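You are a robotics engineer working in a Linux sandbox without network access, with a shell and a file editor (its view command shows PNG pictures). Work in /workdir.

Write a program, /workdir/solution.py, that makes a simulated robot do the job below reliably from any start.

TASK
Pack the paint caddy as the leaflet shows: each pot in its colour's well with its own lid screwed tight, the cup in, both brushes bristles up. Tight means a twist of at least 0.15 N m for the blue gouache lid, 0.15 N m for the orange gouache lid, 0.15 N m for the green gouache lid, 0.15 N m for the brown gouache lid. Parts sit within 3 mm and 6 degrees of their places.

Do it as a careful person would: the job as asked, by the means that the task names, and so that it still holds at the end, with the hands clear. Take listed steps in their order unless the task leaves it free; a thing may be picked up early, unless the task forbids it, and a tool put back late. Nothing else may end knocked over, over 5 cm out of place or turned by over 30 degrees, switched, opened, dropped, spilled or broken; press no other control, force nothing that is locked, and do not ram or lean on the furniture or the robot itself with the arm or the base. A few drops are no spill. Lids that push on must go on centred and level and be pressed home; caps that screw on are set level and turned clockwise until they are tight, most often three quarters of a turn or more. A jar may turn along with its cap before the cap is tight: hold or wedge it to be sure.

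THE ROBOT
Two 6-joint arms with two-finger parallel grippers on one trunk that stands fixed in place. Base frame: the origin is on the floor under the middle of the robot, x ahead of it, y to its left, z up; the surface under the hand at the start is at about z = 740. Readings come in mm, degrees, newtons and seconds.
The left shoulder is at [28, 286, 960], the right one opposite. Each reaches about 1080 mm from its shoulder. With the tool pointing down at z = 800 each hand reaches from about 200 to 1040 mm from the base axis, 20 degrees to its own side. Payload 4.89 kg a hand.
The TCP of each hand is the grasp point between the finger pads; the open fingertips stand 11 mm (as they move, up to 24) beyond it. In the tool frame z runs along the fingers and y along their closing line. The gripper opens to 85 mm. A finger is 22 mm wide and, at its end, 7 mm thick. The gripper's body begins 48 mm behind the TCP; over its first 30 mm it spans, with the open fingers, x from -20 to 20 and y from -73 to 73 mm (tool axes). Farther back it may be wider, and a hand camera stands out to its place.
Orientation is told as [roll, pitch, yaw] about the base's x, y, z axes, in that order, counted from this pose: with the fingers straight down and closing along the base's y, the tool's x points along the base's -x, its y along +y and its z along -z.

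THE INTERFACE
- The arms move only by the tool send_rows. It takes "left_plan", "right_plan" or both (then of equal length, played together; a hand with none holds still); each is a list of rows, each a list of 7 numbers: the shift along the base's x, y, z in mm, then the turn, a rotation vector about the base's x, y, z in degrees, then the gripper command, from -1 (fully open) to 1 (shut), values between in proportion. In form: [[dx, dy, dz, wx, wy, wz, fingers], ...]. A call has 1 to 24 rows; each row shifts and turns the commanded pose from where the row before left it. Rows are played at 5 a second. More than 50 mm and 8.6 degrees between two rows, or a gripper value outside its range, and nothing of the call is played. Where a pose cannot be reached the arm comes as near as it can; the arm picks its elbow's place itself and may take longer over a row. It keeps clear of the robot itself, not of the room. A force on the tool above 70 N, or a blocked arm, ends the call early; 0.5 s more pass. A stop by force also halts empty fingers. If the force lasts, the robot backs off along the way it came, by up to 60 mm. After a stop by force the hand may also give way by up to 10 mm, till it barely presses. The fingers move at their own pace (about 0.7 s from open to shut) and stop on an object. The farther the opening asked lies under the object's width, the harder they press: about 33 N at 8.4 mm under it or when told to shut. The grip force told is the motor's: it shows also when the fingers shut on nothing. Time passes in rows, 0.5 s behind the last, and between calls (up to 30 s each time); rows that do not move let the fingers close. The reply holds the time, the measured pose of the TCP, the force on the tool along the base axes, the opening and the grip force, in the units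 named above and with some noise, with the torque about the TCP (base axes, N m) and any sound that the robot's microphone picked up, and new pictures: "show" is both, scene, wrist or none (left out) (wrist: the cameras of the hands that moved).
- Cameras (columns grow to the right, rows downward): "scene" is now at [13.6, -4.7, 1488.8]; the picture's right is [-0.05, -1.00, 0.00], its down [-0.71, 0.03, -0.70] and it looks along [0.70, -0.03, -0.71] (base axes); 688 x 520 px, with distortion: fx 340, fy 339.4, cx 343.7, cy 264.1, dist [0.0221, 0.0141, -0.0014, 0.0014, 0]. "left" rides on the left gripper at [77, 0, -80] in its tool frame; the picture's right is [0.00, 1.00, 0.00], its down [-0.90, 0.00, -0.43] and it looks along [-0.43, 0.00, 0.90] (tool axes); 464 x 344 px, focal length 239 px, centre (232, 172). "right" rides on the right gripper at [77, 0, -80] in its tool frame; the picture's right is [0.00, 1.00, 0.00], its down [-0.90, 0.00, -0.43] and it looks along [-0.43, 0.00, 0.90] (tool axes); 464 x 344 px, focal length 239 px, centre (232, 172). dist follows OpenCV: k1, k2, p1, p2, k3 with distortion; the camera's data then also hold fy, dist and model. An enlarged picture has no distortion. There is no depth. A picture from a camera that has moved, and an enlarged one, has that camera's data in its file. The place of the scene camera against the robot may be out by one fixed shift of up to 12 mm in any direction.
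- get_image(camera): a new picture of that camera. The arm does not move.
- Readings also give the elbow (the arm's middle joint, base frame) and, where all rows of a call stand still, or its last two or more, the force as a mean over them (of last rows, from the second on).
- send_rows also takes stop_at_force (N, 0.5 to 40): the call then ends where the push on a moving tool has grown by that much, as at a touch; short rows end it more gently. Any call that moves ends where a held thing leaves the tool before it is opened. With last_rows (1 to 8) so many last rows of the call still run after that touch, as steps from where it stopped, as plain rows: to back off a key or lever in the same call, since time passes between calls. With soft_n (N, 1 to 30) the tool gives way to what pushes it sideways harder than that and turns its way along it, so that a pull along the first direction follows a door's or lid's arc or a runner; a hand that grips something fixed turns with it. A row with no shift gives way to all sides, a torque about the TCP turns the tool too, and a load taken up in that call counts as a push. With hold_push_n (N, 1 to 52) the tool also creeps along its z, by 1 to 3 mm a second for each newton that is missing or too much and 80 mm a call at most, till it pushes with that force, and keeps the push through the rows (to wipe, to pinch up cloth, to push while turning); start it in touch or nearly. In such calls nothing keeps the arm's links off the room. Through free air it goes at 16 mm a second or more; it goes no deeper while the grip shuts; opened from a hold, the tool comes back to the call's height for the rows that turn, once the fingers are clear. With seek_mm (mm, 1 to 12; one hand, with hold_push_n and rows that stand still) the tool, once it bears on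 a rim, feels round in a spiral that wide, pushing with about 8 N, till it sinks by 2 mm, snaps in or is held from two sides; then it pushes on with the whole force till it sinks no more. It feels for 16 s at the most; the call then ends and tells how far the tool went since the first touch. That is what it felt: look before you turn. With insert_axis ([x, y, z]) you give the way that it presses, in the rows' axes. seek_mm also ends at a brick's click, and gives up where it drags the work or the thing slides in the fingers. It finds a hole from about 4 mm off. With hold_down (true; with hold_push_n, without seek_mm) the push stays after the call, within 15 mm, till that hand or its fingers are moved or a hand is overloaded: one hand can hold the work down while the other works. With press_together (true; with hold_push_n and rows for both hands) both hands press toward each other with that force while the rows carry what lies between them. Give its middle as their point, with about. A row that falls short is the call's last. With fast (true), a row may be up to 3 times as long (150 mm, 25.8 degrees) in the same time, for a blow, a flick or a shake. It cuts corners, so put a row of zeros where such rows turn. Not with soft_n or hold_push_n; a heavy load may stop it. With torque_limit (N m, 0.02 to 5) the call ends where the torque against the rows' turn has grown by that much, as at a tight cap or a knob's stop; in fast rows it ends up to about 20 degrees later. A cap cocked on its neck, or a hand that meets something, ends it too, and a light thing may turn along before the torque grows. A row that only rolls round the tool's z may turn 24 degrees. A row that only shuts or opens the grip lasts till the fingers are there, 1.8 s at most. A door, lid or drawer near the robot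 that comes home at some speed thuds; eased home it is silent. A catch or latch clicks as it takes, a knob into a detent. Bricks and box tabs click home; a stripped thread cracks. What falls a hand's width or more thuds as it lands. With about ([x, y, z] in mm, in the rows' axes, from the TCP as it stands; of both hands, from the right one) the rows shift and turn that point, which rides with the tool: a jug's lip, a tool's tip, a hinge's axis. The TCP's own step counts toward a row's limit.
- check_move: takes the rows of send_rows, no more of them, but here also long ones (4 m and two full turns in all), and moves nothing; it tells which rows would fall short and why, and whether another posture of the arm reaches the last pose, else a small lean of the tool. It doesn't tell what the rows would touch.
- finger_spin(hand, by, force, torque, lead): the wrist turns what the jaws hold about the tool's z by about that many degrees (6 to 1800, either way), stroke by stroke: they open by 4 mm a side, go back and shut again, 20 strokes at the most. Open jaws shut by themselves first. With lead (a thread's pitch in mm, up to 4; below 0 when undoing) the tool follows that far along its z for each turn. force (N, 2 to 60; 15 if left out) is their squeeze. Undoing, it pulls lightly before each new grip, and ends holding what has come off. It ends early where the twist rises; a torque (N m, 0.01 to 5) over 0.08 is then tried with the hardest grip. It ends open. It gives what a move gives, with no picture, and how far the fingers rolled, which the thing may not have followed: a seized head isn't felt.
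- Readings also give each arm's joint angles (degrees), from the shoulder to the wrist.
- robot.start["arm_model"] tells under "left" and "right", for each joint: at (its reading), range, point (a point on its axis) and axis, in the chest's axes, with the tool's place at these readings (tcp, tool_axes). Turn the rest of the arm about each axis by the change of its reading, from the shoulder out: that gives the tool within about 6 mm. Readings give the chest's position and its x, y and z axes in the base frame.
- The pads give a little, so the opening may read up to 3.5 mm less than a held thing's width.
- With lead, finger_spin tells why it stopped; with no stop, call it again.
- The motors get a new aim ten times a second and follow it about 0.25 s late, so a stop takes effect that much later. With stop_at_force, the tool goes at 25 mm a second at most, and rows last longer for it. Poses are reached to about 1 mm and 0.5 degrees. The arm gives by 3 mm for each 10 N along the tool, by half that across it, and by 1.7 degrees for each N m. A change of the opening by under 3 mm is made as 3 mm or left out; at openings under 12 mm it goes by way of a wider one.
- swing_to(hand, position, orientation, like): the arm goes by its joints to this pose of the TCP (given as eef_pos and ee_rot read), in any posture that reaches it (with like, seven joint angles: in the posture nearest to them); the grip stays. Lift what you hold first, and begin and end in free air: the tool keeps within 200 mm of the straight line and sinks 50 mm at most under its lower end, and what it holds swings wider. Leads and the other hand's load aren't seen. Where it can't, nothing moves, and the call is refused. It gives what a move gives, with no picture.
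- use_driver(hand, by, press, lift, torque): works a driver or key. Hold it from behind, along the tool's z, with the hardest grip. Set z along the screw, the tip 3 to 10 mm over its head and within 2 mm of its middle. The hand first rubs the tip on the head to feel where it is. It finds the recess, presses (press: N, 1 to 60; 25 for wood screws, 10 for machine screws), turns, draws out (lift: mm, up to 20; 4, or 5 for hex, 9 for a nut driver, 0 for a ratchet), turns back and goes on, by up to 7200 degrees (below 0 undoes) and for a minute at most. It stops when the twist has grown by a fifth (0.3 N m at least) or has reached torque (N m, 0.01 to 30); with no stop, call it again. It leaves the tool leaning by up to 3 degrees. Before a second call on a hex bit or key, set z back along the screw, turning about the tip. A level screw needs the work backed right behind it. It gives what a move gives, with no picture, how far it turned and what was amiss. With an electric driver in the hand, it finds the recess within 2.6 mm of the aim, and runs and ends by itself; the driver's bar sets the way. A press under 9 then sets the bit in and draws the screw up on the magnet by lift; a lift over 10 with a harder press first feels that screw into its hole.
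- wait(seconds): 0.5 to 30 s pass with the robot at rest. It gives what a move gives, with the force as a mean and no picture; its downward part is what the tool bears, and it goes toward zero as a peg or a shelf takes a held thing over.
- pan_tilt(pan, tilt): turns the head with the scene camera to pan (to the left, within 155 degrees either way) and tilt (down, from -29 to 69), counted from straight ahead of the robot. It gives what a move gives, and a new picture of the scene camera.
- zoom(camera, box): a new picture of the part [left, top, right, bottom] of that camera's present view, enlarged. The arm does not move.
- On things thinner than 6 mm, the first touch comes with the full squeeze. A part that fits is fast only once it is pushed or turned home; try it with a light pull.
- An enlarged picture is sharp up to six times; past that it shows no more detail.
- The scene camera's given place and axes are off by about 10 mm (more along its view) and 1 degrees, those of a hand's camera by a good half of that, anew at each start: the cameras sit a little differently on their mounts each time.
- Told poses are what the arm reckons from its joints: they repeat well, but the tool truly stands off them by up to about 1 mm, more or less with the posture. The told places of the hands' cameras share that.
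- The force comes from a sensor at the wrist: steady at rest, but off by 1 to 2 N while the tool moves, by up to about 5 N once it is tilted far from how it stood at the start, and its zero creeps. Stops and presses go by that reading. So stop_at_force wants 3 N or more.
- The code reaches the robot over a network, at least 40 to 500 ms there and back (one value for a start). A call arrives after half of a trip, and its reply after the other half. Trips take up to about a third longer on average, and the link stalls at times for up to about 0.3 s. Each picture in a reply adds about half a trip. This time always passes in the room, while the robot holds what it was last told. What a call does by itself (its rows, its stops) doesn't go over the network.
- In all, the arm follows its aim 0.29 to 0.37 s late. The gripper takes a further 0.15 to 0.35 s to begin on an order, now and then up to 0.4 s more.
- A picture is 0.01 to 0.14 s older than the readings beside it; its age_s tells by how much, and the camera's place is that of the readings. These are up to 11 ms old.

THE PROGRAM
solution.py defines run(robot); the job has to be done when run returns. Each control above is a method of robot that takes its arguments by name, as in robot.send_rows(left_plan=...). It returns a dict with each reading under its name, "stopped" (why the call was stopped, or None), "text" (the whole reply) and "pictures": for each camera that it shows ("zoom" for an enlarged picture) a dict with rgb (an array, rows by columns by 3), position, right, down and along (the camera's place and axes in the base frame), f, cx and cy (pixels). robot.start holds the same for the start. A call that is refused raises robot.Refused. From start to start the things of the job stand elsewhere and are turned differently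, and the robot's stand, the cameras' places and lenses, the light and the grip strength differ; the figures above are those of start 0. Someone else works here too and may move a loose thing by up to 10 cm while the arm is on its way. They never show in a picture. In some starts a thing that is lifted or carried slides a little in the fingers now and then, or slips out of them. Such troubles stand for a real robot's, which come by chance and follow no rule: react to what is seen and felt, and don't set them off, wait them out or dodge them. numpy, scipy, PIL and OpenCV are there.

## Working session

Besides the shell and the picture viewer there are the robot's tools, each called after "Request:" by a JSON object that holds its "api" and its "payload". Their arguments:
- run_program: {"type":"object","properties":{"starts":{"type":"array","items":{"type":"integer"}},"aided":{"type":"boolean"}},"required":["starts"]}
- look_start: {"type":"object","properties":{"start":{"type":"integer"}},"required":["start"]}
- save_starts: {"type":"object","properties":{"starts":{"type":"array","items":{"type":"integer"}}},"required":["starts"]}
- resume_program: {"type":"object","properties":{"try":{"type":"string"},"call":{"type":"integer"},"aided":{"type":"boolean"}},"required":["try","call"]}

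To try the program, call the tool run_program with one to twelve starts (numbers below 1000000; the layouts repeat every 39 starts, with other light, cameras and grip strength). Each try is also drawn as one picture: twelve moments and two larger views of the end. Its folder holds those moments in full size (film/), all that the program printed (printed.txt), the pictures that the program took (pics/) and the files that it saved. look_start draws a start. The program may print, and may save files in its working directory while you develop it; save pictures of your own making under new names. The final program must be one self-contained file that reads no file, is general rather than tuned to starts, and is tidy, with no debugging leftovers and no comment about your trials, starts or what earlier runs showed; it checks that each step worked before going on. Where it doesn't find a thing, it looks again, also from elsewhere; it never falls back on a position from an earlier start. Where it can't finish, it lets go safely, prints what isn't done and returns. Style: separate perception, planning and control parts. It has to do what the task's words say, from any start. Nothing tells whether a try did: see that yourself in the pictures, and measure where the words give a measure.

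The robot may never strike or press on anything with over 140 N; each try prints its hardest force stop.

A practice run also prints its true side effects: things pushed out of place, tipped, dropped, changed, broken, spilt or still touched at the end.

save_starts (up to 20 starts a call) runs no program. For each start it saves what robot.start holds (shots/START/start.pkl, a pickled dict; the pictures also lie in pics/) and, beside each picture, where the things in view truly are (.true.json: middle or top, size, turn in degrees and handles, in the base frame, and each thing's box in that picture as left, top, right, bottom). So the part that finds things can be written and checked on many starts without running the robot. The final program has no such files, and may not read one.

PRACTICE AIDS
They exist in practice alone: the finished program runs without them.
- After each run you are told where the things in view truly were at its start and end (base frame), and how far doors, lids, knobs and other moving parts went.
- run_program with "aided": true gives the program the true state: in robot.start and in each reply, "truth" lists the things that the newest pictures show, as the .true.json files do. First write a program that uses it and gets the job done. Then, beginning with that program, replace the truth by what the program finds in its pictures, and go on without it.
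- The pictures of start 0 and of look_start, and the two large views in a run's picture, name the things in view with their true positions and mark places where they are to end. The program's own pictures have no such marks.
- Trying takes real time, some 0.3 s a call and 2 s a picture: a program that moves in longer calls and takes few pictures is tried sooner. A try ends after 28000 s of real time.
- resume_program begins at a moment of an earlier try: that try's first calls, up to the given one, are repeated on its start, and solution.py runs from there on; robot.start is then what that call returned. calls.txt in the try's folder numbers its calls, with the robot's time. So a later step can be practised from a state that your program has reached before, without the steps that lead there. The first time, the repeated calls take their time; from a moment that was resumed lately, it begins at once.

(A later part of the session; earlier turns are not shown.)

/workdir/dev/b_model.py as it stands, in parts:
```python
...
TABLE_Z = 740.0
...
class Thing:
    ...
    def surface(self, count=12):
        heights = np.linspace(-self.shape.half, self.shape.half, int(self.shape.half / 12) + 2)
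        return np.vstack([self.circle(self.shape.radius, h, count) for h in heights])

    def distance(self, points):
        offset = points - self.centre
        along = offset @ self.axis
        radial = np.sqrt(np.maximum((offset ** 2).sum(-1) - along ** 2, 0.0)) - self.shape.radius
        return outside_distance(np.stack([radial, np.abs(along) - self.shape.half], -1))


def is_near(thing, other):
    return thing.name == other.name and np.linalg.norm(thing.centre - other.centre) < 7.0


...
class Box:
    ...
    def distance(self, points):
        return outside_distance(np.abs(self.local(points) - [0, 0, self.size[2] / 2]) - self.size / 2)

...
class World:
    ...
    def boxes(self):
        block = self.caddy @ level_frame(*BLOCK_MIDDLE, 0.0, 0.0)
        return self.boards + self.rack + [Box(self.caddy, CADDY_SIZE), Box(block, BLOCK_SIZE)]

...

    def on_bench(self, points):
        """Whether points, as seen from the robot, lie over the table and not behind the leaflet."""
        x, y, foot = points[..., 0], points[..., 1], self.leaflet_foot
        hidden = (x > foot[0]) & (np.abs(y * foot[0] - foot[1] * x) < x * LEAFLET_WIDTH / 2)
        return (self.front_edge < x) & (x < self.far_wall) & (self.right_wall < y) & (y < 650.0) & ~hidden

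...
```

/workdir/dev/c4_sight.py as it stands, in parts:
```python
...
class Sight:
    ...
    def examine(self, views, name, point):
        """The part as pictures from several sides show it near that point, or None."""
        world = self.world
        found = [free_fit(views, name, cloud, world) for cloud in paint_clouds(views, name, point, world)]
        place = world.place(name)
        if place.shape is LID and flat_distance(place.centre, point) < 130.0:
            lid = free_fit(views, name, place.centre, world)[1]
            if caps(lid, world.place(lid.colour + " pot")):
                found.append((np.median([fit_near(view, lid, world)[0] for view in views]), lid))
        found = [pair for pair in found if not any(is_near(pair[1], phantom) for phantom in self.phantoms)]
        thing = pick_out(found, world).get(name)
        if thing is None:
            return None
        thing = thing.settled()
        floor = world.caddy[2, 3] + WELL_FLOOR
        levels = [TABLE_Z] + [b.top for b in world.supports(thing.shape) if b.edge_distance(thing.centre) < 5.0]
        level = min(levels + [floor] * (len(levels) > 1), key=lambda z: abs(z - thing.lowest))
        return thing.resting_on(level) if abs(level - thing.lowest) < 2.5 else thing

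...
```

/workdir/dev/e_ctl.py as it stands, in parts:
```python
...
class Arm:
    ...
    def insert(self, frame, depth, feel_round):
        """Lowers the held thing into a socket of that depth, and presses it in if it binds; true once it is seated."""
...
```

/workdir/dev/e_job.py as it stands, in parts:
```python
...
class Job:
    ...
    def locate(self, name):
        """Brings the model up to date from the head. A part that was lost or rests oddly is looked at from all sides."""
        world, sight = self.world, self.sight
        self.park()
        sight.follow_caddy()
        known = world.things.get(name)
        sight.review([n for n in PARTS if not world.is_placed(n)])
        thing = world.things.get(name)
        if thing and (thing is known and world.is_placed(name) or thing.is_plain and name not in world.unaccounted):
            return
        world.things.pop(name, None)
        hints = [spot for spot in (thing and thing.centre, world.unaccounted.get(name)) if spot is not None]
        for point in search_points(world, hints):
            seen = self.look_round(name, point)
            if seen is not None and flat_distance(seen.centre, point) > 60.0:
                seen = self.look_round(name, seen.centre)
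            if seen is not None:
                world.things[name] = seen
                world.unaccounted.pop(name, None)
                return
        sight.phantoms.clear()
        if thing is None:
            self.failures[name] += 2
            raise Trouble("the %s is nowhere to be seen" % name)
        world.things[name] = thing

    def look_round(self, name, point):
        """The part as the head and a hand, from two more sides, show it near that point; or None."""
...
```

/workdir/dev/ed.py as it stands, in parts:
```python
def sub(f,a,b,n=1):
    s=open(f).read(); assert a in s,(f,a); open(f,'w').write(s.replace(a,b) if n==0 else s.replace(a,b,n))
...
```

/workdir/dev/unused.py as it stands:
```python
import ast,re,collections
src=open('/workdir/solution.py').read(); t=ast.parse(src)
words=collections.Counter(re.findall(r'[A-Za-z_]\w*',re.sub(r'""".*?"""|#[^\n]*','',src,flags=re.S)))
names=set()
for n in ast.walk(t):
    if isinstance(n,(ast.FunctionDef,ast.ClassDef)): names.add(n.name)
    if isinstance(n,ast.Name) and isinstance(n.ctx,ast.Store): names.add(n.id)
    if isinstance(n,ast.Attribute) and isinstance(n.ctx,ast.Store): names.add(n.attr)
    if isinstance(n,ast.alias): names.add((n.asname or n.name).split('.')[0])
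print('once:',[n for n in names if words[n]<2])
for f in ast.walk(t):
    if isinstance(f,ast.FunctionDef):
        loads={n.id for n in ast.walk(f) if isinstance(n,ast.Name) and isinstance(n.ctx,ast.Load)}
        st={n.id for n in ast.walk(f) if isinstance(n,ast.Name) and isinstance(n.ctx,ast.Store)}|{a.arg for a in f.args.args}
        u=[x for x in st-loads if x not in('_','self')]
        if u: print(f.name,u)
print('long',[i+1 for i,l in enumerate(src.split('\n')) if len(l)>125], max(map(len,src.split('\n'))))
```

```bash
cd /workdir/dev; cat d_plan.py
```

```text
# ======================================================================================
# Planning
# ======================================================================================

FULL_OPENING = 85.0
PAD_HALF_WIDTH, PAD_LENGTH = 11.0, 37.5
SAFE_Z = TABLE_Z + 74.0
HEAD = np.array([15.0, 0.0, 1490.0])
PARK = {"left": (500.0, 430.0, 1150.0), "right": (500.0, -400.0, 1150.0)}


def fingertip(opening):
    """How far the fingertips stand beyond the TCP; they move on an arc."""
    return float(np.sqrt(57.5 ** 2 - (opening / 2 - 5.5) ** 2) - 33.0)


@lru_cache(maxsize=None)
def gripper_balls(opening):
    """Balls (centres in the tool frame, radii) that cover the gripper and its camera."""
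    tip, face = fingertip(opening), opening / 2
    balls = []
    for side in (-1.0, 1.0):
        balls += [(x, side * (face + y), tip - z, 0.0) for x in (-11, 0, 11) for y in (0.5, 7.5) for z in (0, 12, 24, 36)]
        balls += [(x, side * (face + 14), tip - z, 0.0) for x in (-8, 0, 8) for z in (6, 18, 30)]
        balls += [(x, side * (face + y), tip - 49, 12.0) for x in (-9, 9) for y in (9, 24)]
        balls += [(x, side * (face + 24 + share * (38 - face)), tip - 49 - share * (tip + 36), 14.0)
                  for x in (-4, 4) for share in (0.35, 0.7, 1.0)]
        balls += [(0, side * 22, z, 25.0) for z in (-72, -92)]
    balls += [(0, 0, z, 44.0) for z in (-120, -150, -185, -215)]
    balls += [(80, 0, -98, 28.0), (50, 0, -116, 20.0), (-44, 0, -96, 24.0), (-44, 0, -120, 24.0)]
    balls = np.array(balls, float)
    return balls[:, :3], balls[:, 3]


def lowest_point(frame, opening, load=None):
    centres, radii = gripper_balls(round(opening))
    lowest = float((apply(frame, centres)[:, 2] - radii).min())
    return min(lowest, load.moved(frame).lowest) if load else lowest


class Planner:
    """Finds reachable, clear poses and ways for one arm."""

    def __init__(self, kinematics, world):
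        self.kin, self.world = kinematics, world

    def body(self, q, opening, load=None):
        _, elbow, wrist, centre, frame = self.kin.chain(q)
        centres, radii = gripper_balls(round(opening))
        link = unit(cross(frame[:3, 2], cross(UP, wrist - self.kin.base)))
        knee = centre - self.kin.link * link
        arm = [centre - 15.0 * frame[:3, 2], (centre + knee) / 2, knee - 15.0 * link, (knee + wrist) / 2, wrist]
        arm += [wrist + share * (elbow - wrist) for share in (0.15, 0.3, 0.5)]
        points, sizes = [apply(frame, centres), arm], [radii, [58.0, 50.0, 58.0, 50.0, 68.0, 52.0, 52.0, 52.0]]
        if load:
            points.append(load.moved(frame).surface())
            sizes.append(np.zeros(len(points[-1])))
        return np.vstack(points), np.concatenate(sizes)

    def clearance(self, frames, opening, load=None, slack=0.0, **options):
        """Least gap along the poses, or None where one is out of reach; slack (0 to 1) uses up the joints' margins."""
        joints = [self.kin.inverse(frame, slack) for frame in frames]
        if any(q is None for q in joints) or np.abs(np.diff(joints, axis=0)).max(initial=0.0) > 60.0:
            return None
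        bodies = [self.body(q, opening, load) for q in joints]
        return self.world.clearance(np.vstack([b[0] for b in bodies]), np.concatenate([b[1] for b in bodies]), **options)

    def raised(self, frame, height, opening, load):
        """The pose with its lowest point lifted to that height, drawn in where the reach asks for it."""
        rise = height - lowest_point(frame, opening, load)
        if rise <= 0.5:
            return frame
        inward = unit((self.kin.base - frame[:3, 3]) * [1, 1, 0])
        for pull in np.arange(0.0, rise + 1.0, 6.0):
            candidate = shifted(frame, rise * UP + pull * inward)
            if self.kin.inverse(candidate, 0.8) is not None:
                return candidate
        return None

    def route(self, start, goal, opening, load=None):
        """Poses from start to goal: up, across by the joints, and down."""
        ignore = (load.name,) if load else ()
        best, best_gap = None, -np.inf
        own = [self.clearance([frame], opening, load, 1.0, ignore=ignore) for frame in (start, goal)]
        least = min([2.0] + [gap - 0.5 for gap, frame in zip(own, (start, goal))
                             if gap is not None and lowest_point(frame, opening, load) > SAFE_Z - 30.0])
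        for height in SAFE_Z + np.array([0.0, 25.0, 60.0, 100.0, 160.0]):
            ends = [self.raised(frame, height, opening, load) for frame in (start, goal)]
            if ends[0] is None or ends[1] is None:
                continue
            joints = [self.kin.inverse(frame, 1.0) for frame in ends]
            if joints[0] is None or joints[1] is None:
                continue
            count = int(np.abs(joints[1] - joints[0]).max() / 2.0) + 2
            way = np.linspace(joints[0], joints[1], count)
            frames = [self.kin.forward(q) for q in way]
            sag = max(SAFE_Z - 3.0 - min(lowest_point(f, opening, load) for f in frames), 0.0)
            gap = min(self.world.clearance(*self.body(q, opening, load), ignore=ignore) for q in way) - sag
            if gap > best_gap + 1.0:
                best, best_gap = [ends[0]] + frames[1:-1] + [ends[1], goal], gap
            if gap >= 10.0 and sag == 0.0:
                break
        return best if best_gap > least else None

    def viewpoint(self, target, distance, yaw, lean=0.0, opening=FULL_OPENING, spread=40):
        """A clear pose, as near to that yaw and lean as may be, whose camera looks at the target."""
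        options = [(abs(dy) + 1.5 * abs(dl), yaw + dy, lean + dl)
                   for dy in range(-spread, spread + 1, 10) for dl in range(0, 50, 5)]
        for _, y, l in sorted(options):
            rotation = tool_rotation(y, l)
            seen_at = HAND_CAMERA[:3, 3] + distance * HAND_CAMERA[:3, 2]
            frame = pose(rotation, target - rotation @ seen_at)
            gap = self.clearance([frame], opening)
            if gap is not None and gap > 12.0 and lowest_point(frame, opening) >= SAFE_Z - 3.0:
                return frame
        return None


HOVER, APPROACH = 64.0, 70.0
PRESS_OPENING = 30.0

# For each kind: the stretch of its axis that the pads may bear on, the least length of that
# contact, and heights for the pads' middle with the best first.
HOLDS = {"pot": ((-22.0, 13.0), 10.0, (4.0, 8.0, 11.0, -2.0, -12.0, -20.0)),
         "cup": ((-20.0, 23.0), 10.0, (9.0, 13.0, 16.0, 2.0, -10.0, -18.0)),
         "lid": ((-6.5, 5.5), 4.5, (2.0, 10.5, 12.0, -10.5)),
         "brush": ((-30.0, 40.0), 6.0, (2.0, -6.0, 10.0, -14.0, 20.0))}


def gripping(thing, spin, lean, height):
    """The tool's pose when it is spun about the thing's axis and leans from it, with the pads at that height."""
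    rotation = thing.axes @ tool_rotation(spin, lean)
    depth = fingertip(2 * thing.shape.radius) - PAD_HALF_WIDTH
    return pose(rotation, thing.centre + height * thing.axis - depth * rotation[:, 2])


def pressing(point, spin, lean):
    """The tool's pose with the lowest edge of its fingertips level and centred on the point."""
    rotation = tool_rotation(spin, lean)
    edge = np.array([-PAD_HALF_WIDTH * np.sign(round(rotation[2, 0], 2)), 0.0, fingertip(PRESS_OPENING)])
    return pose(rotation, point - rotation @ edge)


def contact_length(load, overhang=0.0):
    """How much of a held thing's side lies on the pads, or within `overhang` beyond their tips."""
    heights = np.arange(*HOLDS[load.shape.kind][0], 0.5)
    x, _, z = (load.centre + heights[:, None] * load.axis).T
    tip = fingertip(2 * load.shape.radius)
    return 0.5 * np.count_nonzero((np.abs(x) < PAD_HALF_WIDTH) & (z < tip + overhang) & (z > tip - PAD_LENGTH))


def following(tool, old, new):
    """The tool's pose carried along by the least move that takes a thing from one pose to another."""
    return shifted(turned_about(tool, old.centre, turn_vector(aligning(old.axis, new.axis))), new.centre - old.centre)


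def backed(tool, distance):
    return shifted(tool, -distance * tool[:3, 2])


def crowding(gap):
    return 0.0 if gap >= 12.0 else 60.0 / max(gap, 1.0) - 5.0


Transfer = namedtuple("Transfer", "cost side thing grasp opening goal")


class GraspPlanner(Planner):
    """Finds how one arm takes a part, sets it down and turns a lid."""

    def strain(self, frame):
        """A cost that grows as the pose nears the end of the arm's reach or of the wrist's turn."""
        q = self.kin.inverse(frame, 1.0)
        return 0.03 * abs(q[5]) + 0.3 * max(35.0 - q[2], 0.0)

    def placing(self, load, goal, slack=0.0):
        """The best (cost, pose) that puts the held thing on the goal, or None; slack narrows the margins."""
        width, best = 2 * load.shape.radius, None
        level = self.world.level_at(goal.centre)
        toward = unit(cross([0.0, 1.0, 0.0], load.axis))
        held = np.column_stack([toward, cross(load.axis, toward), load.axis])
        for spin in range(0, 360, 15):
            rotation = goal.axes @ turn([0, 0, spin]) @ held.T
            frame = pose(rotation, goal.centre - rotation @ load.centre)
            if rotation[2, 2] > 0.15 * slack - 0.45 or lowest_point(frame, width) < level + 0.9 - 5.0 * slack:
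                continue
            gap = self.clearance([shifted(frame, HOVER * UP), frame, backed(frame, APPROACH)], width + 10.0,
                                 slack=slack, ignore=(load.name,), above=level + 0.5)
            if gap is not None and gap > 2.5 - 3.0 * slack:
                slant = 0.1 * angle_between(rotation[:, 2], -UP) + 20 * abs(rotation[2, 1])
                cost = crowding(gap) + self.strain(frame) + slant
                best = (cost, frame) if best is None or cost < best[0] else best
        return best

    def taking(self, thing, frame):
        """The best (cost, opening) for taking the thing at that pose, or None."""
        width = 2 * thing.shape.radius
        level = min(self.world.level_at(thing.centre), thing.lowest + 0.5)
        options = dict(ignore=(thing.name,), above=level + 1.0)
        closed = self.clearance([frame, shifted(frame, 16.0 * UP)], width, **options)
        if closed is None or closed < 1.3:
            return None
        choices = []
        for margin in (20.0, 10.0):
            gap = self.clearance([backed(frame, d) for d in (APPROACH, 35.0, 15.0, 0.0)], width + margin, **options)
            if gap is not None and gap > 1.3 and lowest_point(frame, width + margin) > level + 0.8:
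                choices.append((0.5 * crowding(closed) + crowding(gap) + 0.4 * (20.0 - margin), width + margin))
        return (min(choices)[0] + self.strain(frame), min(choices)[1]) if choices else None

    def grasps(self, thing, leans):
        """Poses that grip the thing and stay above its support, as (cost, pose), the cheapest first."""
        _, least, heights = HOLDS[thing.shape.kind]
        width, top = 2 * thing.shape.radius, self.world.level_at(thing.centre)
        level = min(top, thing.lowest + 0.5)
        if thing.shape is LID and abs(thing.axis[2]) > 0.7:
            heights = (2.0 * np.sign(thing.axis[2]),)
        found = []
        for (lean, lean_cost), spin in product(leans, range(0, 360, 15)):
            frame = gripping(thing, spin, lean, heights[0])
            slant = angle_between(frame[:3, 2], -UP)
            if slant > 56.0 or abs(frame[2, 1]) > 0.52 or self.kin.inverse(frame) is None:
                continue
            for rank, height in enumerate(heights):
                frame = gripping(thing, spin, lean, height)
                lifts = [max(z + 1.4 - lowest_point(frame, width), 0.0) for z in (level, top)]
                extras = (0.0,) if thing.tilt < 3.0 and thing.shape is not LID else (0, 1.5, 3, 4.5, 6.5, 10, 13)
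                for extra in {*extras, lifts[1] - lifts[0]}:
                    raised = shifted(frame, (lifts[0] + extra) * UP)
                    load = thing.moved(np.linalg.inv(raised))
                    cost = lean_cost + 0.1 * slant + 25 * abs(frame[2, 1]) + 2 * rank + extra
                    if contact_length(load, -1.5) >= least:
                        found.append((cost + 20 * least / contact_length(load), raised))
                    elif (abs(lean) == 90 or thing.shape is LID) and thing.shape.kind != "brush" \
                            and contact_length(load, 2.5) >= least:
                        found.append((cost + 190.0 - 40.0 * contact_length(load, 2.5) / least, raised))
        upright = [(cost, frame) for cost, frame in found if frame[2, 2] < -0.98 and thing.shape.kind != "brush"]
        found += [(cost + 60.0 + 4.0 * abs(aside), shifted(frame, aside * frame[:3, 0])) for cost, frame in upright
                  for aside in (-6.0, -3.0, 3.0, 6.0) if abs(thing.axis[2]) > 0.9]
        return sorted(found, key=lambda pair: pair[0])

    def transfer(self, side, thing, goal, leans):
        """The cheapest way to take the thing and put it on the goal, or None."""
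        best, placings = None, {}
        for cost, frame in self.grasps(thing, leans):
            if best and cost + min(p[0] for p in placings.values() if p) >= best.cost:
                break
            load = thing.moved(np.linalg.inv(frame))
            key = (*np.round(load.centre[::2]), *np.round(load.axis * 20))
            taking = self.taking(thing, frame) if placings.get(key, True) else None
            if taking and key not in placings:
                placings[key] = self.placing(load, goal)
            if taking and placings[key] and (best is None or cost + taking[0] + placings[key][0] < best.cost):
                best = Transfer(cost + taking[0] + placings[key][0], side, thing, frame, taking[1], goal)
        return best

    def stroke(self, lid, opening):
        """The longest clockwise stroke on a lid that sits on its pot, as (cost, spin at its start, lean, sweep)."""
        best = None
        for lean in (0, 6, -6, 12, -12, 18, -18, 25, -25, 32, -32):
            if best and best[0] < abs(lean):
                break
            sweep, roll = -10, None
            for spin in range(-360, 361, 10):
                frame = gripping(lid, spin, lean, 0.0)
                gap = self.clearance([frame, backed(frame, APPROACH)], opening, ignore=(lid.name, lid.colour + " pot"))
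                q = self.kin.inverse(frame) if gap is not None and gap > 3.0 else None
                sweep = -10 if q is None else sweep + 10 if roll is None or abs(q[5] - roll) < 30.0 else 0
                roll = None if q is None else q[5]
                cost = abs(lean) + 1500.0 / max(min(sweep, 280), 1)
                if sweep >= 40 and (best is None or cost < best[0]):
                    best = (cost, spin, lean, sweep)
        return best


def leans_for(thing, goal, final):
    """Leans of the tool from the thing's axis that suit this move, each with its cost."""
    both = lambda leans, cost: [(sign * lean, cost(lean) + 15.0 * (sign < 0 and lean < 70))
                                for lean in leans for sign in (1, -1) if sign > 0 or lean]
    if thing.tilt < 45.0:
        return both((0, 8, 16, 24, 32) + (() if final else (40,)), lambda lean: 0.8 * lean)
    if goal.tilt < 45.0:
        return [] if thing.tilt > 120.0 else both((36, 40, 45, 50, 55, 60), lambda lean: 0.4 * abs(lean - 45))
    return both((90, 80, 100, 70, 110, 60, 120, 50, 130, 137, 144, 150), lambda lean: 0.2 * abs(lean - 90))


def free_spots(world, thing, count=6):
    """Points with room for the thing and the fingers: before the caddy, or for a brush on a board near by."""
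    points = np.array([(x, y, TABLE_Z) for x in np.arange(world.front_edge + 85.0, world.caddy[0, 3] + 60.0, 20.0)
                       for y in np.arange(world.right_wall + 170.0, 400.0, 20.0)])
    inset = np.max([-board.edge_distance(points) for board in world.boards] + [np.full(len(points), -np.inf)], axis=0)
    points[inset > 0.0, 2] += BOARD_SIZE[2]
    solids = world.boxes()[len(world.boards):] + [t for n, t in world.things.items() if n != thing.name]
    room = np.min([solid.distance(points + 8.0 * UP) for solid in solids] + [np.abs(inset) + 25.0 * (inset > 0.0)], axis=0)
    room -= thing.shape.half
    if thing.shape.kind == "brush":
        cost = np.linalg.norm(points - thing.centre, axis=1) + 60.0 * (inset < 0.0) + 6.0 * np.maximum(40.0 - room, 0.0)
    else:
        wanted = np.array([max(world.front_edge + 160.0, world.caddy[0, 3] - 230.0),
                           world.caddy[1, 3] + np.clip(thing.centre[1] - world.caddy[1, 3], -120.0, 120.0)])
        cost = np.linalg.norm(points[:, :2] - wanted, axis=1) + 300.0 * (inset > 0.0) + 6.0 * np.maximum(75.0 - room, 0.0)
    spots = []
    for index in np.argsort(cost):
        if room[index] > 22.0 and len(spots) < count and all(flat_distance(points[index], s) > 90.0 for s in spots):
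            spots.append(points[index])
    return spots


def viewpoints(planners, point, distance=230.0):
    """Two (side, pose) pairs from which hand cameras see the point from well apart, and aside from the head's view."""
    options = [(side, p.viewpoint(point, distance, yaw, lean, spread=0))
               for side, p in planners.items() for yaw in range(-180, 180, 30) for lean in (0.0, 20.0)]
    options = [(side, frame, frame[:3, :3] @ HAND_CAMERA[:3, 2]) for side, frame in options if frame is not None]
    head = unit(point - HEAD)

    def worth(pair):
        (side, _, first), (other, _, second) = pair
        apart = [min(angle_between(a, b), 60.0) for a, b in ((first, second), (first, head), (second, head))]
        return 2.0 * apart[0] + 0.5 * sum(apart[1:]) + 8.0 * (side == other) - 40.0 * max(first[2], second[2], -0.8)

    return [option[:2] for option in max(combinations(options, 2), key=worth, default=())]


def search_points(world, hints):
    """Points on the table to look at for a lost part: the hints, then the rest, from near them outward."""
    grid = [np.array([x, y, TABLE_Z]) for x in np.arange(world.front_edge + 110.0, world.leaflet_foot[0], 190.0)
            for y in np.arange(world.right_wall + 130.0, 600.0, 200.0)]
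    last = hints[-1] if hints else world.caddy[:3, 3]
    return hints + sorted(grid, key=lambda point: flat_distance(point, last))


def rests(world, thing, upright):
    """Poses on free spots in which the thing can be left for a while.

    A brush is turned as little as may be: lying across, it would roll toward the table's edge."""
    axes = [UP] if upright else [heading(a) for a in (180, 140, 220, 100, 260, 50, 310, 0)]
    poses = [Thing(thing.name, spot, axis).resting_on(spot[2]) for spot in free_spots(world, thing) for axis in axes]
    if thing.shape.kind == "brush":
        poses.sort(key=lambda t: flat_distance(t.centre, thing.centre) + 1.5 * angle_between(t.axis, thing.axis)
                   + 250.0 * abs(t.axis[1]))
    return poses


def cheapest(planners, thing, goal, final):
    moves = [p.transfer(side, thing, goal, leans_for(thing, goal, final)) for side, p in planners.items()]
    return min([m for m in moves if m], key=lambda m: m.cost, default=None)


def plan_move(planners, world, thing):
    """The next move that brings the thing nearer to its place: straight there, or by way of a rest."""
    place = world.place(thing.name)
    if world.in_the_way(thing.name):
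        return None
    direct = cheapest(planners, thing, place, True) if thing.shape.kind == "brush" or thing.tilt < 45.0 else None
    return direct or plan_aside(planners, world, thing)


def can_take(planners, thing, goal):
    """Whether any hand has room for a grasp that suits a move to such a goal."""
    leans = leans_for(thing, goal, False)
    return any(p.taking(thing, frame) for p in planners.values() for _, frame in p.grasps(thing, leans))


def plan_aside(planners, world, thing):
    """A move to a free spot, from which the thing is easier to put in its place."""
    is_brush = thing.shape.kind == "brush"
    upright, lying = [] if is_brush else rests(world, thing, True)[:2], rests(world, thing, False)
    goals = [(goal, 0.0) for goal in upright] if upright and can_take(planners, thing, upright[0]) else []
    if lying and (is_brush or thing.tilt > 45.0) and can_take(planners, thing, lying[0]):
        after = world.place(thing.name) if is_brush else upright[0]
        sequels = ((goal, cheapest(planners, goal, after, is_brush)) for goal in lying)
        goals = chain(goals, islice(((goal, max(move.cost - 60.0, 0.0)) for goal, move in sequels if move), 6))
    best, least = None, np.inf
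    for goal, sequel_cost in goals:
        move = cheapest(planners, thing, goal, False)
        if move and move.cost + sequel_cost < least - 15.0:
            best, least = move, move.cost + sequel_cost
        if least < 55.0:
            break
    return best
```

```bash
cd /workdir/dev; cat c2_parts.py
```

```text
# ======================================================================================
# Perception: the parts
# ======================================================================================

LEAST_SCORE = {"pot": 0.25, "lid": 0.3, "cup": 0.45, "brush": 0.3}
CAPPED_SCORE = 0.44  # an open pot looks a little like its lid, so a lid on its own pot needs a better fit


class Contour:
    """The lines that a picture shows of a thing: its outline, and the rim of the end that faces the camera."""

    def __init__(self, view, thing, count):
        points = np.vstack([thing.circle(r, h, 48) for r, h in thing.shape.profile])
        pixels = view.project(points)
        hull = cv2.convexHull(pixels.astype(np.float32), returnPoints=False)[:, 0]
        loop = np.append(hull, hull[0])
        run = np.concatenate([[0.0], np.cumsum(np.linalg.norm(np.diff(pixels[loop], axis=0), axis=1))])
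        ticks = np.linspace(0.0, run[-1], count, endpoint=False)
        self.model = np.column_stack([np.interp(ticks, run, column) for column in points[loop].T])
        self.normals = loop_normals(view.project(self.model))
        self.outer = np.ones(count, bool)
        radius, height = thing.shape.profile[-1]
        to_camera = unit(view.frame[:3, 3] - thing.centre - height * thing.axis)
        if thing.shape.kind != "brush" and to_camera @ thing.axis > 0.15:
            rim = thing.circle(radius, height, count * 3 // 4)
            near = unit(rim - rim.mean(0)) @ unit(to_camera - (to_camera @ thing.axis) * thing.axis) > 0.35
            self.model = np.vstack([self.model, rim[near]])
            self.normals = np.vstack([self.normals, loop_normals(view.project(rim))[near]])
            self.outer = np.concatenate([self.outer, np.zeros(near.sum(), bool)])
        self.pixels, self.scale = view.project(self.model), view.scale(thing.centre)


def in_sight(view, points, world, ignore=()):
    """Which of the points lie in the picture with no finger and no known thing before them."""
    pixels = view.project(points)
    seen = view.inside(pixels, 3.0)
    rays = unit(view.frame[:3, 3] - points)
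    probes = points[:, None] + rays[:, None] * np.arange(3.0, 110.0, 5.0)[:, None]
    solids = [t for n, t in world.things.items() if n not in ignore and flat_distance(t.centre, points[0]) < 200.0]
    for solid in solids + (world.boxes() if world.caddy is not None else []):
        seen &= solid.distance(probes).min(1) > -0.5
    if view.hand is not None:
        for hull in view.hand.screens(view, ignore):
            seen &= np.array([cv2.pointPolygonTest(hull, (float(u), float(v)), False) < 0 for u, v in pixels])
    return seen


class HandState:
    """A hand as it stood when its camera took a picture."""

    def __init__(self, tool, opening, load):
        self.tool, self.opening, self.load = tool, opening, load

    def screens(self, view, ignore):
        """Outlines, in the picture, of the fingers and of what they hold."""
        face, tip = self.opening / 2, fingertip(self.opening)
        finger = np.array([(x, y, z) for x in (-12.5, 12.5) for y, z in
                           ((face - 1.2, tip + 1.5), (face + 9, tip + 1.5), (face + 24, tip - 32), (face - 1.2, tip - 60),
                            (face + 40, tip - 60))])
        bodies = [finger, finger * [1, -1, 1]]
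        if self.load and self.load.name not in ignore:
            bodies.append(self.load.surface(16))
        return [cv2.convexHull(view.project(apply(self.tool, body)).astype(np.float32)) for body in bodies]


def fit_at(view, thing, shifts, pace=1.5):
    """How well the thing's contour fits the picture when it is shifted by each of these pixel offsets."""
    lines = Contour(view, thing, 40)
    at = lambda image, mm: sample(image, (lines.pixels + mm * lines.scale * lines.normals)[:, None] + shifts)
    paint = view.paint(thing.colour)
    contrast = np.linalg.norm(at(view.tone, pace) - at(view.tone, -pace), axis=-1)
    painted = at(paint, -2.5) * (1.0 - at(paint, 2.5) * lines.outer[:, None])
    floor = 0.5 if thing.shape is CUP else 0.15
    return (contrast / (contrast + 0.06) * (floor + (1.0 - floor) * painted)).mean(0)


def lattice(reach, pace, dimensions):
    steps = np.arange(-reach, reach + 0.1, pace)
    return np.stack(np.meshgrid(*[steps] * dimensions, indexing="ij"), -1).reshape(-1, dimensions)


def slide(view, thing, reach, pace=1.5):
    """Moves the thing over its level to where its contour fits the picture best; gives the fit and the thing."""
    shifts = lattice(reach, pace, 2) * view.scale(thing.centre)
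    fit = fit_at(view, thing, shifts, pace)
    best = int(np.argmax(fit))
    centre = view.on_level(view.project(thing.centre) + shifts[best], thing.centre[2])
    return float(fit[best]), Thing(thing.name, centre, thing.axis)


def part_edges(view, thing, reach_mm, world):
    """The edges found near the thing's contour, their strengths, and how many contour points are in sight."""
    lines = Contour(view, thing, 96)
    seen = in_sight(view, lines.model, world, ignore=(thing.name,))
    reach, gap = max(reach_mm * lines.scale, 2.0), max(1.2 * lines.scale, 1.8)
    found, strength = scan_edges(view, lines.pixels, lines.normals, reach, gap, None)
    if thing.shape is not CUP:
        by_paint = scan_edges(view, lines.pixels, lines.normals, reach, gap, view.paint(thing.colour))
        use = lines.outer & (by_paint[1] > 0.15)
        found = np.where(use, by_paint[0], found)
        beside = lines.pixels[:, None] + (found[:, None] + [-gap, gap])[..., None] * lines.normals[:, None]
        on_label = sample(view.paint("white") * (view.tone.min(-1) > 0.7), beside).max(1) * (thing.shape is POT)
        strength = np.where(use, by_paint[1], np.where(lines.outer, 0.3, 1.0 - on_label) * strength)
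    keep = seen & (strength > 0.1)
    pixels = lines.pixels + found[:, None] * lines.normals
    return Edges(view, lines.model[keep], pixels[keep], lines.normals[keep], lines.scale), strength[keep], int(seen.sum())


def refine(views, thing, prior, world, reaches=(3.0, 1.8, 1.2)):
    """Fits the thing's pose to the pictures' edges. prior(thing) gives residuals of what else is known of it.

    Gives the share of its contour that the pictures bear out, and the thing."""
    for reach in reaches:
        found = [part_edges(view, thing, reach, world) for view in views]
        strength = np.concatenate([f[1] for f in found])
        if len(strength) < 12:
            return 0.0, thing
        sides, weights = np.array(across(thing.axis)), np.sqrt(strength)
        change = lambda v, t=thing: shifted(turned_about(np.eye(4), t.centre, v[3:] @ sides), v[:3])
        misses = lambda frame: np.concatenate([f[0].misses(frame) for f in found])

        def residuals(values):
            frame = change(values)
            return np.concatenate([weights * robust(misses(frame), reach / 4), prior(thing.moved(frame)),
                                   values / [12, 12, 12, 20, 20]])

        frame = change(least_squares(residuals, np.full(5, 1e-3), method="lm", max_nfev=150, xtol=1e-3, ftol=1e-4).x)
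        left, thing = misses(frame), thing.moved(frame)
    slack = max(0.7, 1.0 / found[0][0].scale)
    return float((strength * np.exp(-(left / slack) ** 2)).sum() / max(sum(f[2] for f in found), 40)), thing


def fit_near(view, thing, world):
    """The score and pose of the best fit that stays close to the thing's pose."""
    prior = lambda t: np.concatenate([(t.centre - thing.centre) / [1.0, 1.0, 2.0], (t.axis - thing.axis) / 0.08])
    return refine([view], thing, prior, world)


def at_rest(guess, slant=10.0):
    """The prior of a thing that rests like the guess: on the same level, and standing or lying if that does."""
    standing, lying = abs(guess.axis[2]) > 0.995, abs(guess.axis[2]) < 0.05
    stiffness = np.array([standing, standing, lying]) * 600.0
    height = guess.centre[2]
    if standing or lying:
        return lambda t: np.append(t.axis * stiffness, (t.centre[2] - height) / 0.2)
    return lambda t: np.append((t.axis - guess.axis) / slant, (t.lowest - guess.lowest) / 0.3)


def in_fingers(guess, tool):
    """The prior of a thing that is held: about midway between the pads, and like the guess but for its height."""
    sideways = unit(cross(tool[:3, 1], UP))
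    return lambda t: np.array([(t.centre - tool[:3, 3]) @ tool[:3, 1], t.axis @ tool[:3, 1] / 0.01,
                               (t.centre - guess.centre) @ sideways / 0.35, (t.centre[2] - guess.centre[2]) / 3.0,
                               *(t.axis - guess.axis) / 0.012])


def guesses(view, name, pixel, world):
    """Ways in which the part may rest so that it shows at that pixel: standing, lying or leaning on an edge."""
    shape = PARTS[name][0]
    axes = [] if shape.kind == "brush" else [UP]
    if shape is not LID:
        axes += [heading(a) for a in np.arange(0, 360, 7.5 if shape.kind == "brush" else 20)]
    painted = shape.profile[[0, -1], 1].mean()

    def resting(axis, level):
        height = Thing(name, [0, 0, 0], axis).resting_on(level).centre[2]
        return Thing(name, view.on_level(pixel, height) - painted * axis * [1, 1, 0], axis)

    found = [t for t in (resting(axis, TABLE_Z) for axis in axes) if world.level_at(t.centre, 6.0) == TABLE_Z]
    for box in world.supports(shape):
        found += [t for t in (resting(axis, box.top) for axis in axes) if box.edge_distance(t.centre) < 16.0]
        middle = resting(UP, TABLE_Z + 8.0).centre
        if shape.kind != "brush" and -16.0 < box.edge_distance(middle) < 40.0:
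            found += [resting(turn(tilt * cross(UP, box.outward(middle))) @ UP, TABLE_Z) for tilt in (19.0, 28.0)]
    return found + [t for t in world.seats(name) if flat_distance(view.on_level(pixel, t.centre[2]), t.centre) < 25.0]


def unlikeliness(thing, world):
    """What a fit's score loses where the thing could hardly rest that way."""
    if thing.tilt < 5.0 and any(np.linalg.norm(thing.centre - t.centre) < 3.0 for t in world.seats(thing.name)):
        return 0.0
    supports = world.supports(thing.shape)
    level = thing.lowest
    sunk = any(box.depth(thing.surface()) > 5.0 for box in world.supports(POT))
    if thing.tilt < 5.0 or thing.tilt > 85.0:
        borne = level < TABLE_Z + 3.0 or any(abs(box.top - level) < 3.0 and box.edge_distance(thing.centre) < 4.0
                                             for box in supports)
        return 0.04 * (thing.tilt > 85.0) + 0.2 * (sunk or not borne)
    foot = thing.centre - thing.shape.half * thing.axis
    leaning = any(abs(box.edge_distance(foot)) < thing.shape.radius
                  and angle_between(box.outward(foot), thing.axis * [1, 1, 0]) < 40.0 for box in supports)
    return 0.03 + 0.2 * (sunk or not leaning)


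def ferrule_lead(view, brush):
    """How much more the picture shows of a metal ferrule at the brush's head than past its foot."""
    low, high = brush.shape.profile[[0, -1], 1]
    steps = np.arange(3.0, 14.0)[:, None]
    ends = np.array([brush.centre + (high + steps) * brush.axis, brush.centre + (low - steps) * brush.axis])
    head, foot = sample(view.paint("white"), view.project(ends)).mean(1)
    return float(head - foot)


def flipped(thing):
    """The thing end for end, with its painted part in the same place."""
    return Thing(thing.name, thing.centre + thing.shape.profile[[0, -1], 1].sum() * thing.axis, -thing.axis)


def best_fit(view, options, world):
    """The best of these guesses at one part once each is fitted, with its score."""
    rough = [thing for _, thing in sorted((slide(view, t, 20.0, 2.0) for t in options), key=lambda pair: -pair[0])]
    lying = [t for t in rough if t.tilt > 85.0][:4]
    results = []
    for thing in [t for t in rough if t.tilt <= 85.0] + lying + [flipped(t) for t in lying[:1]]:
        thing = slide(view, thing, 6.0)[1]
        score, thing = refine([view], thing, at_rest(thing), world)
        if thing.shape.kind == "brush" and thing.tilt > 85.0 and ferrule_lead(view, thing) < 0.0:
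            thing = flipped(thing)
        results.append((score - unlikeliness(thing, world), thing))
    return max(results, key=lambda pair: pair[0], default=(0.0, None))


def paint_spots(view, colour, world):
    """Pixels at the middles of patches of that paint that lie over the bench."""
    scale = view.scale(view.on_level(view.size / 2, TABLE_Z + 20.0))
    shrink = min(1.0, 0.5 / scale)
    paint = cv2.resize(view.paint(colour), None, fx=shrink, fy=shrink, interpolation=cv2.INTER_AREA)
    if colour == "white":  # the leaflet is white too
        cells = (np.dstack(np.indices(paint.shape)[::-1]) + 0.5) / shrink
        paint = np.where(world.on_bench(view.on_level(cells, TABLE_Z)), paint, 0.3 * paint)
    thin = colour in ("red", "yellow")
    smooth = cv2.GaussianBlur(paint, (0, 0), (18.0 if thin else 11.0) * scale * shrink, borderType=cv2.BORDER_CONSTANT)
    peaks = (smooth == ndimage.maximum_filter(smooth, int(24 * scale * shrink))) & (smooth > (0.1 if thin else 0.25))
    pixels = (np.argwhere(peaks)[:, ::-1] + 0.5) / shrink
    return [p for p in pixels if world.on_bench(view.on_level(p, TABLE_Z + 25.0))]


def candidates(view, name, world):
    """Every place in the picture where the part may be, as (score, thing)."""
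    results = [best_fit(view, guesses(view, name, pixel, world), world)
               for pixel in paint_spots(view, PARTS[name][1], world)]
    return [(score, thing) for score, thing in results if thing is not None]


def paint_clouds(views, name, point, world, count=3):
    """Points in space near the given one at which all the pictures show paint that no known part accounts for."""
    shape, colour = PARTS[name]
    pace, heights = 5.0, TABLE_Z + np.arange(6.0, 100.0, 5.0)
    flat = point[:2] + lattice(130.0, pace, 2)
    grid = np.dstack([np.repeat(flat[:, None], len(heights), 1), np.tile(heights, (len(flat), 1))])
    shares = []
    for view in views:
        paint, pixels = view.paint(colour).copy(), view.project(grid)
        for other in world.things.values():
            if other.name != name and (other.colour == colour or shape is CUP or shape.kind == "brush"):
                hull = cv2.convexHull(np.clip(view.project(other.surface(16)), -2000, 2000).astype(np.int32))
                paint[cv2.fillConvexPoly(np.zeros(paint.shape, np.uint8), hull, 1) > 0] *= 0.25
        paint = cv2.GaussianBlur(paint, (0, 0), (14.0 if shape.kind == "brush" else 9.0) * view.scale(point))
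        shares.append(np.where(view.inside(pixels), sample(paint, pixels), 0.0) + 0.04)
    side = int(round(np.sqrt(len(flat))))
    cloud = (np.prod(shares, axis=0) ** (1 / len(views))).reshape(side, side, -1)
    peaks = np.flatnonzero((cloud == ndimage.maximum_filter(cloud, (9, 9, 15))) & (cloud > 0.13))
    points = grid.reshape(-1, 3)[peaks[np.argsort(-cloud.ravel()[peaks])]]
    return [p for p in points if world.on_bench(p)][:count]


def directions(count):
    """Evenly spread unit vectors, with straight up and straight down among them."""
    z = np.linspace(1.0, -1.0, count)
    angles = np.arange(count) * np.pi * (3.0 - np.sqrt(5.0))
    return np.column_stack([np.sqrt(1 - z * z) * np.cos(angles), np.sqrt(1 - z * z) * np.sin(angles), z])


def free_fit(views, name, point, world):
    """The part's pose near that point from pictures taken from several sides, however it rests, with its score."""
    shape, reach, pace = PARTS[name][0], 22.0, 2.0
    plane, offsets = lattice(reach, pace, 2), lattice(16.0, pace, 3)
    side = int(round(np.sqrt(len(plane))))
    cells = [((v.project(point + offsets) - v.project(point)) / v.scale(point) + reach)[None, :, ::-1] / pace + 0.5
             for v in views]
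    rough = []
    for axis in directions(700 if shape.kind == "brush" else 220):
        thing = Thing(name, point - shape.profile[[0, -1], 1].mean() * axis, axis)
        fit = sum(sample(fit_at(v, thing, plane * v.scale(point), pace).astype(np.float32).reshape(side, side), cell)[0]
                  for v, cell in zip(views, cells))
        fit[thing.lowest + offsets[:, 2] < TABLE_Z - 6.0] = 0.0
        rough.append((fit.max(), Thing(name, thing.centre + offsets[np.argmax(fit)], axis)))
    starts = []
    for _, thing in sorted(rough, key=lambda pair: -pair[0]):
        if len(starts) < 6 and all(angle_between(thing.axis, t.axis) > 20.0 for t in starts):
            starts.append(thing)
    afloat = lambda t: np.array([min(t.lowest - TABLE_Z, 0.0) / 0.5])
    fit = lambda t: refine(views, t, afloat, world, (3.5, 2.5, 1.8, 1.2))
    best = max(map(fit, starts), key=lambda pair: pair[0])
    ends = [best, fit(flipped(best[1]))]
    likelihood = lambda pair: pair[0] + 0.02 * pair[1].axis[2] + 0.2 * sum(head_lead(v, pair[1], world) for v in views)
    return max(pair[0] for pair in ends), max(ends, key=likelihood)[1]


def label_lead(view, pot):
    """How much more the picture shows of the white label above the pot's middle than below it."""
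    bands = np.array([pot.circle(pot.shape.radius, height, 36) for height in (5, 7, 9, -5, -7, -9)])
    facing = unit(bands[0] - bands[0].mean(0)) @ unit(view.frame[:3, 3] - pot.centre) > 0.25
    white = sample(view.paint("white"), view.project(bands)) * facing
    return float(white[:3].sum() - white[3:].sum()) / (3 * max(facing.sum(), 8))


def hollow_lead(view, thing, world):
    """From -1 to 1, whether a cup or lid is open at the end where it should be; an open end has a bright rim."""
    facing = unit(view.frame[:3, 3] - thing.centre) @ thing.axis
    radii = thing.shape.radius + np.arange(-6.0, 2.1, 0.5)
    rings = np.array([thing.circle(radius, np.sign(facing) * thing.shape.half, 32) for radius in radii])
    seen = in_sight(view, rings.reshape(-1, 3), world, (thing.name,)).reshape(len(rings), -1).all(0)
    if abs(facing) < 0.3 or seen.sum() < 9:
        return 0.0
    tone = cv2.GaussianBlur(view.tone.mean(-1), (0, 0), max(0.45 * view.scale(thing.centre), 0.6))
    tone = sample(tone, view.project(rings[:, seen]))
    tone = tone / tone[:3].mean()
    step = np.median(tone[6:13].max(0) - tone[2])
    darkest_beside = np.maximum(np.minimum.accumulate(tone), np.minimum.accumulate(tone[::-1])[::-1])
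    ridge = np.percentile((tone - darkest_beside).max(0), 70)
    hollow = 0.8 * ramp(step, 0.0, 0.24) + 1.2 * ramp(ridge, 0.0, 0.11) - 1.0
    return float(hollow * facing * abs(facing) * seen.mean() * (1 if thing.shape is CUP else -1))


def head_lead(view, thing, world):
    """How much the picture speaks for the thing's axis as it is, rather than end for end."""
    if thing.shape.kind == "brush":
        return ferrule_lead(view, thing)
    return label_lead(view, thing) if thing.shape is POT else hollow_lead(view, thing, world)


def pick_out(found, world):
    """From (score, thing) pairs, the best one of each part, such that no two take the same room."""
    chosen = {}
    for score, thing in sorted(found, key=lambda pair: -pair[0]):
        others = [t for n, t in {**world.things, **chosen}.items() if n != thing.name]
        capped = [t for t in others if caps(thing, t)]
        least = CAPPED_SCORE if any(t.colour == thing.colour for t in capped) else LEAST_SCORE[thing.shape.kind]
        core = thing.centre + np.linspace(-0.7, 0.7, 5)[:, None] * thing.shape.half * thing.axis
        room = min([t.distance(core).min() for t in others if t not in capped], default=np.inf)
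        if thing.name not in chosen and score > least and room > min(0.4 * thing.shape.radius, 0.2 * thing.shape.half):
            chosen[thing.name] = thing
    return chosen
```

```bash
cd /workdir/dev; cat ed.py; cat > /tmp/e.py <<'EOF'
import sys; sys.path.insert(0,'.')
from ed import *
sub('e_job.py', """                seen = self.look_round(name, seen.centre)
""", """                seen = self.look_round(name, seen.centre) or seen
""")
sub('b_model.py', """    def on_bench(self, points):""", '''    def bears(self, thing):
        """Whether the table or something on it is near enough to the thing to carry it."""
        solids = self.boxes() + [t for n, t in self.things.items() if n != thing.name]
        return min([thing.lowest - TABLE_Z] + [solid.distance(thing.surface()).min() for solid in solids]) < 15.0

    def on_bench(self, points):''')
sub('c4_sight.py', """        found = [pair for pair in found if not any(is_near(pair[1], phantom) for phantom in self.phantoms)]
""", """        found = [(score, t) for score, t in found if world.bears(t) and not any(is_near(t, p) for p in self.phantoms)]
""")
EOF
python3 /tmp/e.py; ./build.sh; python3 unused.py; cat e_ctl.py
```

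```text
def sub(f,a,b,n=1):
    s=open(f).read(); assert a in s,(f,a); open(f,'w').write(s.replace(a,b) if n==0 else s.replace(a,b,n))
def cut(f,a,z,b):
    s=open(f).read(); i=s.index(a); j=s.index(z,i) if z else len(s); open(f,'w').write(s[:i]+b+s[j:])
2299 ../solution.py
once: []
long [] 125


# ======================================================================================
# Control
# ======================================================================================

COMPLIANCE = 0.3
SEATED, OVERTRAVEL = 2.5, 7.0


class Trouble(Exception):
    """A step did not go as planned; the job looks again and tries anew."""


class Blocked(Trouble):
    """Something is in the way of every grasp."""


class Arm:
    """Moves one hand and keeps its latest readings."""

    def __init__(self, robot, readings, side, world):
        self.robot, self.readings, self.side = robot, readings, side
        self.kin = Kinematics(robot.start, side)
        self.planner = GraspPlanner(self.kin, world)
        self.fingers = self.command_for(self.opening)
        self.load, self.idle_force = None, self.force

    @staticmethod
    def command_for(opening):
        return float(np.clip(1.0 - 2.0 * opening / FULL_OPENING, -1.0, 1.0))

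    def read(self, what):
        return self.readings[self.side + "_" + what]

    @property
    def pose(self):
        rotation = Rotation.from_euler("xyz", self.read("ee_rot"), degrees=True).as_matrix()
        return pose(rotation @ TOOL_DOWN, self.read("eef_pos"))

    @property
    def opening(self):
        return float(self.read("width"))

    @property
    def force(self):
        return np.array(self.read("ft_force"), float)

    @property
    def state(self):
        return HandState(self.pose, self.opening, self.load)

    def play(self, rows, **options):
        """Sends rows of [shift, turn] or [shift, turn, fingers]; tells why they were stopped, if they were."""
        rows = [[float(v) for v in row] + [self.fingers] * (7 - len(row)) for row in rows]
        for first in range(0, len(rows), 24):
            reply = self.robot.send_rows(**{self.side + "_plan": rows[first:first + 24]}, **options)
            self.readings.update(reply)
            if reply["stopped"]:
                return reply["stopped"]
        return None

    def rest(self, seconds=0.5):
        self.readings.update(self.robot.wait(seconds=seconds))

    def rows_through(self, frames, step, turn_step=8.0):
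        """Evenly paced rows from the present pose through the poses."""
        frames = [self.pose] + list(frames)
        turns = Rotation.from_matrix([f[:3, :3] for f in frames])
        places = np.array([f[:3, 3] for f in frames])
        cost = np.maximum(np.linalg.norm(np.diff(places, axis=0), axis=1) / step,
                          np.degrees((turns[1:] * turns[:-1].inv()).magnitude()) / turn_step)
        ticks = np.concatenate([[0.0], np.cumsum(cost + 1e-6)])
        times = np.linspace(0.0, ticks[-1], int(np.ceil(ticks[-1])) + 1)
        turns = Slerp(ticks, turns)(times)
        places = np.column_stack([np.interp(times, ticks, column) for column in places.T])
        return np.hstack([np.diff(places, axis=0), (turns[1:] * turns[:-1].inv()).as_rotvec(degrees=True)]).tolist()

    def move(self, frames, step=40.0, settle=1, **options):
        return self.play(self.rows_through(frames, step) + [[0.0] * 6] * settle, **options)

    def travel(self, goal, opening=None):
        """Goes to a pose in free air, clear of everything known."""
        if opening is not None:
            self.fingers = self.command_for(opening)
        way = self.planner.route(self.pose, goal, max(self.opening, opening or 0.0), self.load)
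        if way is None:
            raise Trouble("no clear way for the %s hand" % self.side)
        stopped = self.move(way, step=32.0 if self.load else 44.0, settle=2)
        if stopped or np.linalg.norm(self.pose[:3, 3] - goal[:3, 3]) > 5.0:
            raise Trouble("the %s hand did not arrive (%s)" % (self.side, stopped or "out of reach"))

    def park(self):
        goal = pose(TOOL_DOWN, PARK[self.side])
        if np.linalg.norm(self.pose[:3, 3] - goal[:3, 3]) > 10.0:
            try:
                self.travel(goal)
            except Trouble:
                self.nudge(80.0 * UP, step=20.0)
                self.travel(goal)

    def nudge(self, offset, **options):
        return self.move([shifted(self.pose, offset)], **options)

    def set_fingers(self, opening):
        self.fingers = self.command_for(opening)
        self.play([[0.0] * 6] * 3)

    def holds(self, shape):
        return 1.5 * shape.radius < self.opening < 2 * shape.radius + 2.5 and self.read("finger_force") > 5.0

    def close_on(self, shape):
        """Shuts the fingers on a thing; the thin-walled cup gets a light grip."""
        self.set_fingers(2 * shape.radius - 4.0 if shape is CUP else 0.0)
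        if not self.holds(shape):
            self.rest()
        return self.holds(shape)

    def unload(self):
        """Takes the downward push off the tool."""
        push = self.force[2] - self.idle_force[2]
        if push > 2.0:
            self.play([[0.0, 0.0, COMPLIANCE * (push - 1.0), 0.0, 0.0, 0.0], [0.0] * 6])

    def let_go(self, opening):
        self.set_fingers(opening)
        self.load = None

    def withdraw(self):
        """Draws the fingers back along their own line."""
        self.move([backed(self.pose, APPROACH)], step=22.0)

    def reach_for(self, grasp):
        """Goes down to a grasp along the fingers' line; false where they meet something on the way."""
        self.idle_force = self.force
        away = np.linalg.norm(self.pose[:3, 3] - grasp[:3, 3])
        stopped = self.move([backed(grasp, min(away, 50.0))], step=22.0, settle=0)
        stopped = stopped or self.move([grasp], step=5.0, stop_at_force=8.0)
        return not stopped or np.linalg.norm(self.pose[:3, 3] - grasp[:3, 3]) < 2.5

    def pick(self, thing, grasp, opening):
        if not self.reach_for(grasp):
            self.withdraw()
            raise Trouble("the fingers met something on their way to the " + thing.name)
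        if not self.close_on(thing.shape):
            self.let_go(opening)
            self.withdraw()
            raise Trouble("the fingers missed the " + thing.name)
        tool = self.pose
        load = thing.moved(np.linalg.inv(tool))
        self.load = Thing(thing.name, load.centre * [1, 0, 1], load.axis * [1, 0, 1])
        if self.nudge(16.0 * UP, step=8.0) or not self.holds(thing.shape):
            raise Trouble("the %s slipped out" % thing.name)

    def lower(self, frame, above):
        """From that far above the tool's pose, lowers the held thing until it touches; gives how far short it stopped."""
        self.idle_force = self.force
        if not self.move([shifted(frame, above * UP)], step=5.0, settle=3, stop_at_force=10.0):
            self.idle_force = self.force
            self.move([shifted(frame, -OVERTRAVEL * UP)], step=3.0, stop_at_force=5.0)
        return float(self.pose[2, 3] - frame[2, 3])

    def insert(self, frame, depth, feel_round):
        """Lowers the held thing into a socket of that depth, and presses it in if it binds; true once it is seated."""
        short, shape = self.lower(frame, depth + 14.0), self.load.shape
        press = dict(hold_push_n=9.0, insert_axis=[0.0, 0.0, -1.0])
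        for options in [press] * 2 + [dict(press, seek_mm=3.0)] * feel_round:
            if SEATED < short < depth + 6.0 and self.holds(shape):
                self.play([[0.0] * 6] * 10, **options)
                short = float(self.pose[2, 3] - frame[2, 3])
        self.unload()
        return 1.0 - OVERTRAVEL < short < max(SEATED, 0.4 * depth) and self.holds(shape)

    def twist(self, centre, sweep, push, torque, pace):
        """Turns clockwise about the plumb line through the centre, pushing down.

        Gives how far it turned, and why it was stopped if it was."""
        options = dict(hold_push_n=push, insert_axis=[0.0, 0.0, -1.0])
        self.play([[0.0] * 6] * 5, **options)
        count = int(np.ceil(abs(sweep) / pace))
        turned, stopped = 0.0, None
        for first in range(0, count, 18):
            start = self.pose
            about = [float(v) for v in (centre - start[:3, 3]) * [1, 1, 0]]
            stopped = self.play([[0.0] * 5 + [-sweep / count]] * min(18, count - first),
                                torque_limit=torque, about=about, **options)
            turned -= turn_vector(self.pose[:3, :3] @ start[:3, :3].T)[2]
            if stopped:
                break
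        return turned, stopped or ""
```

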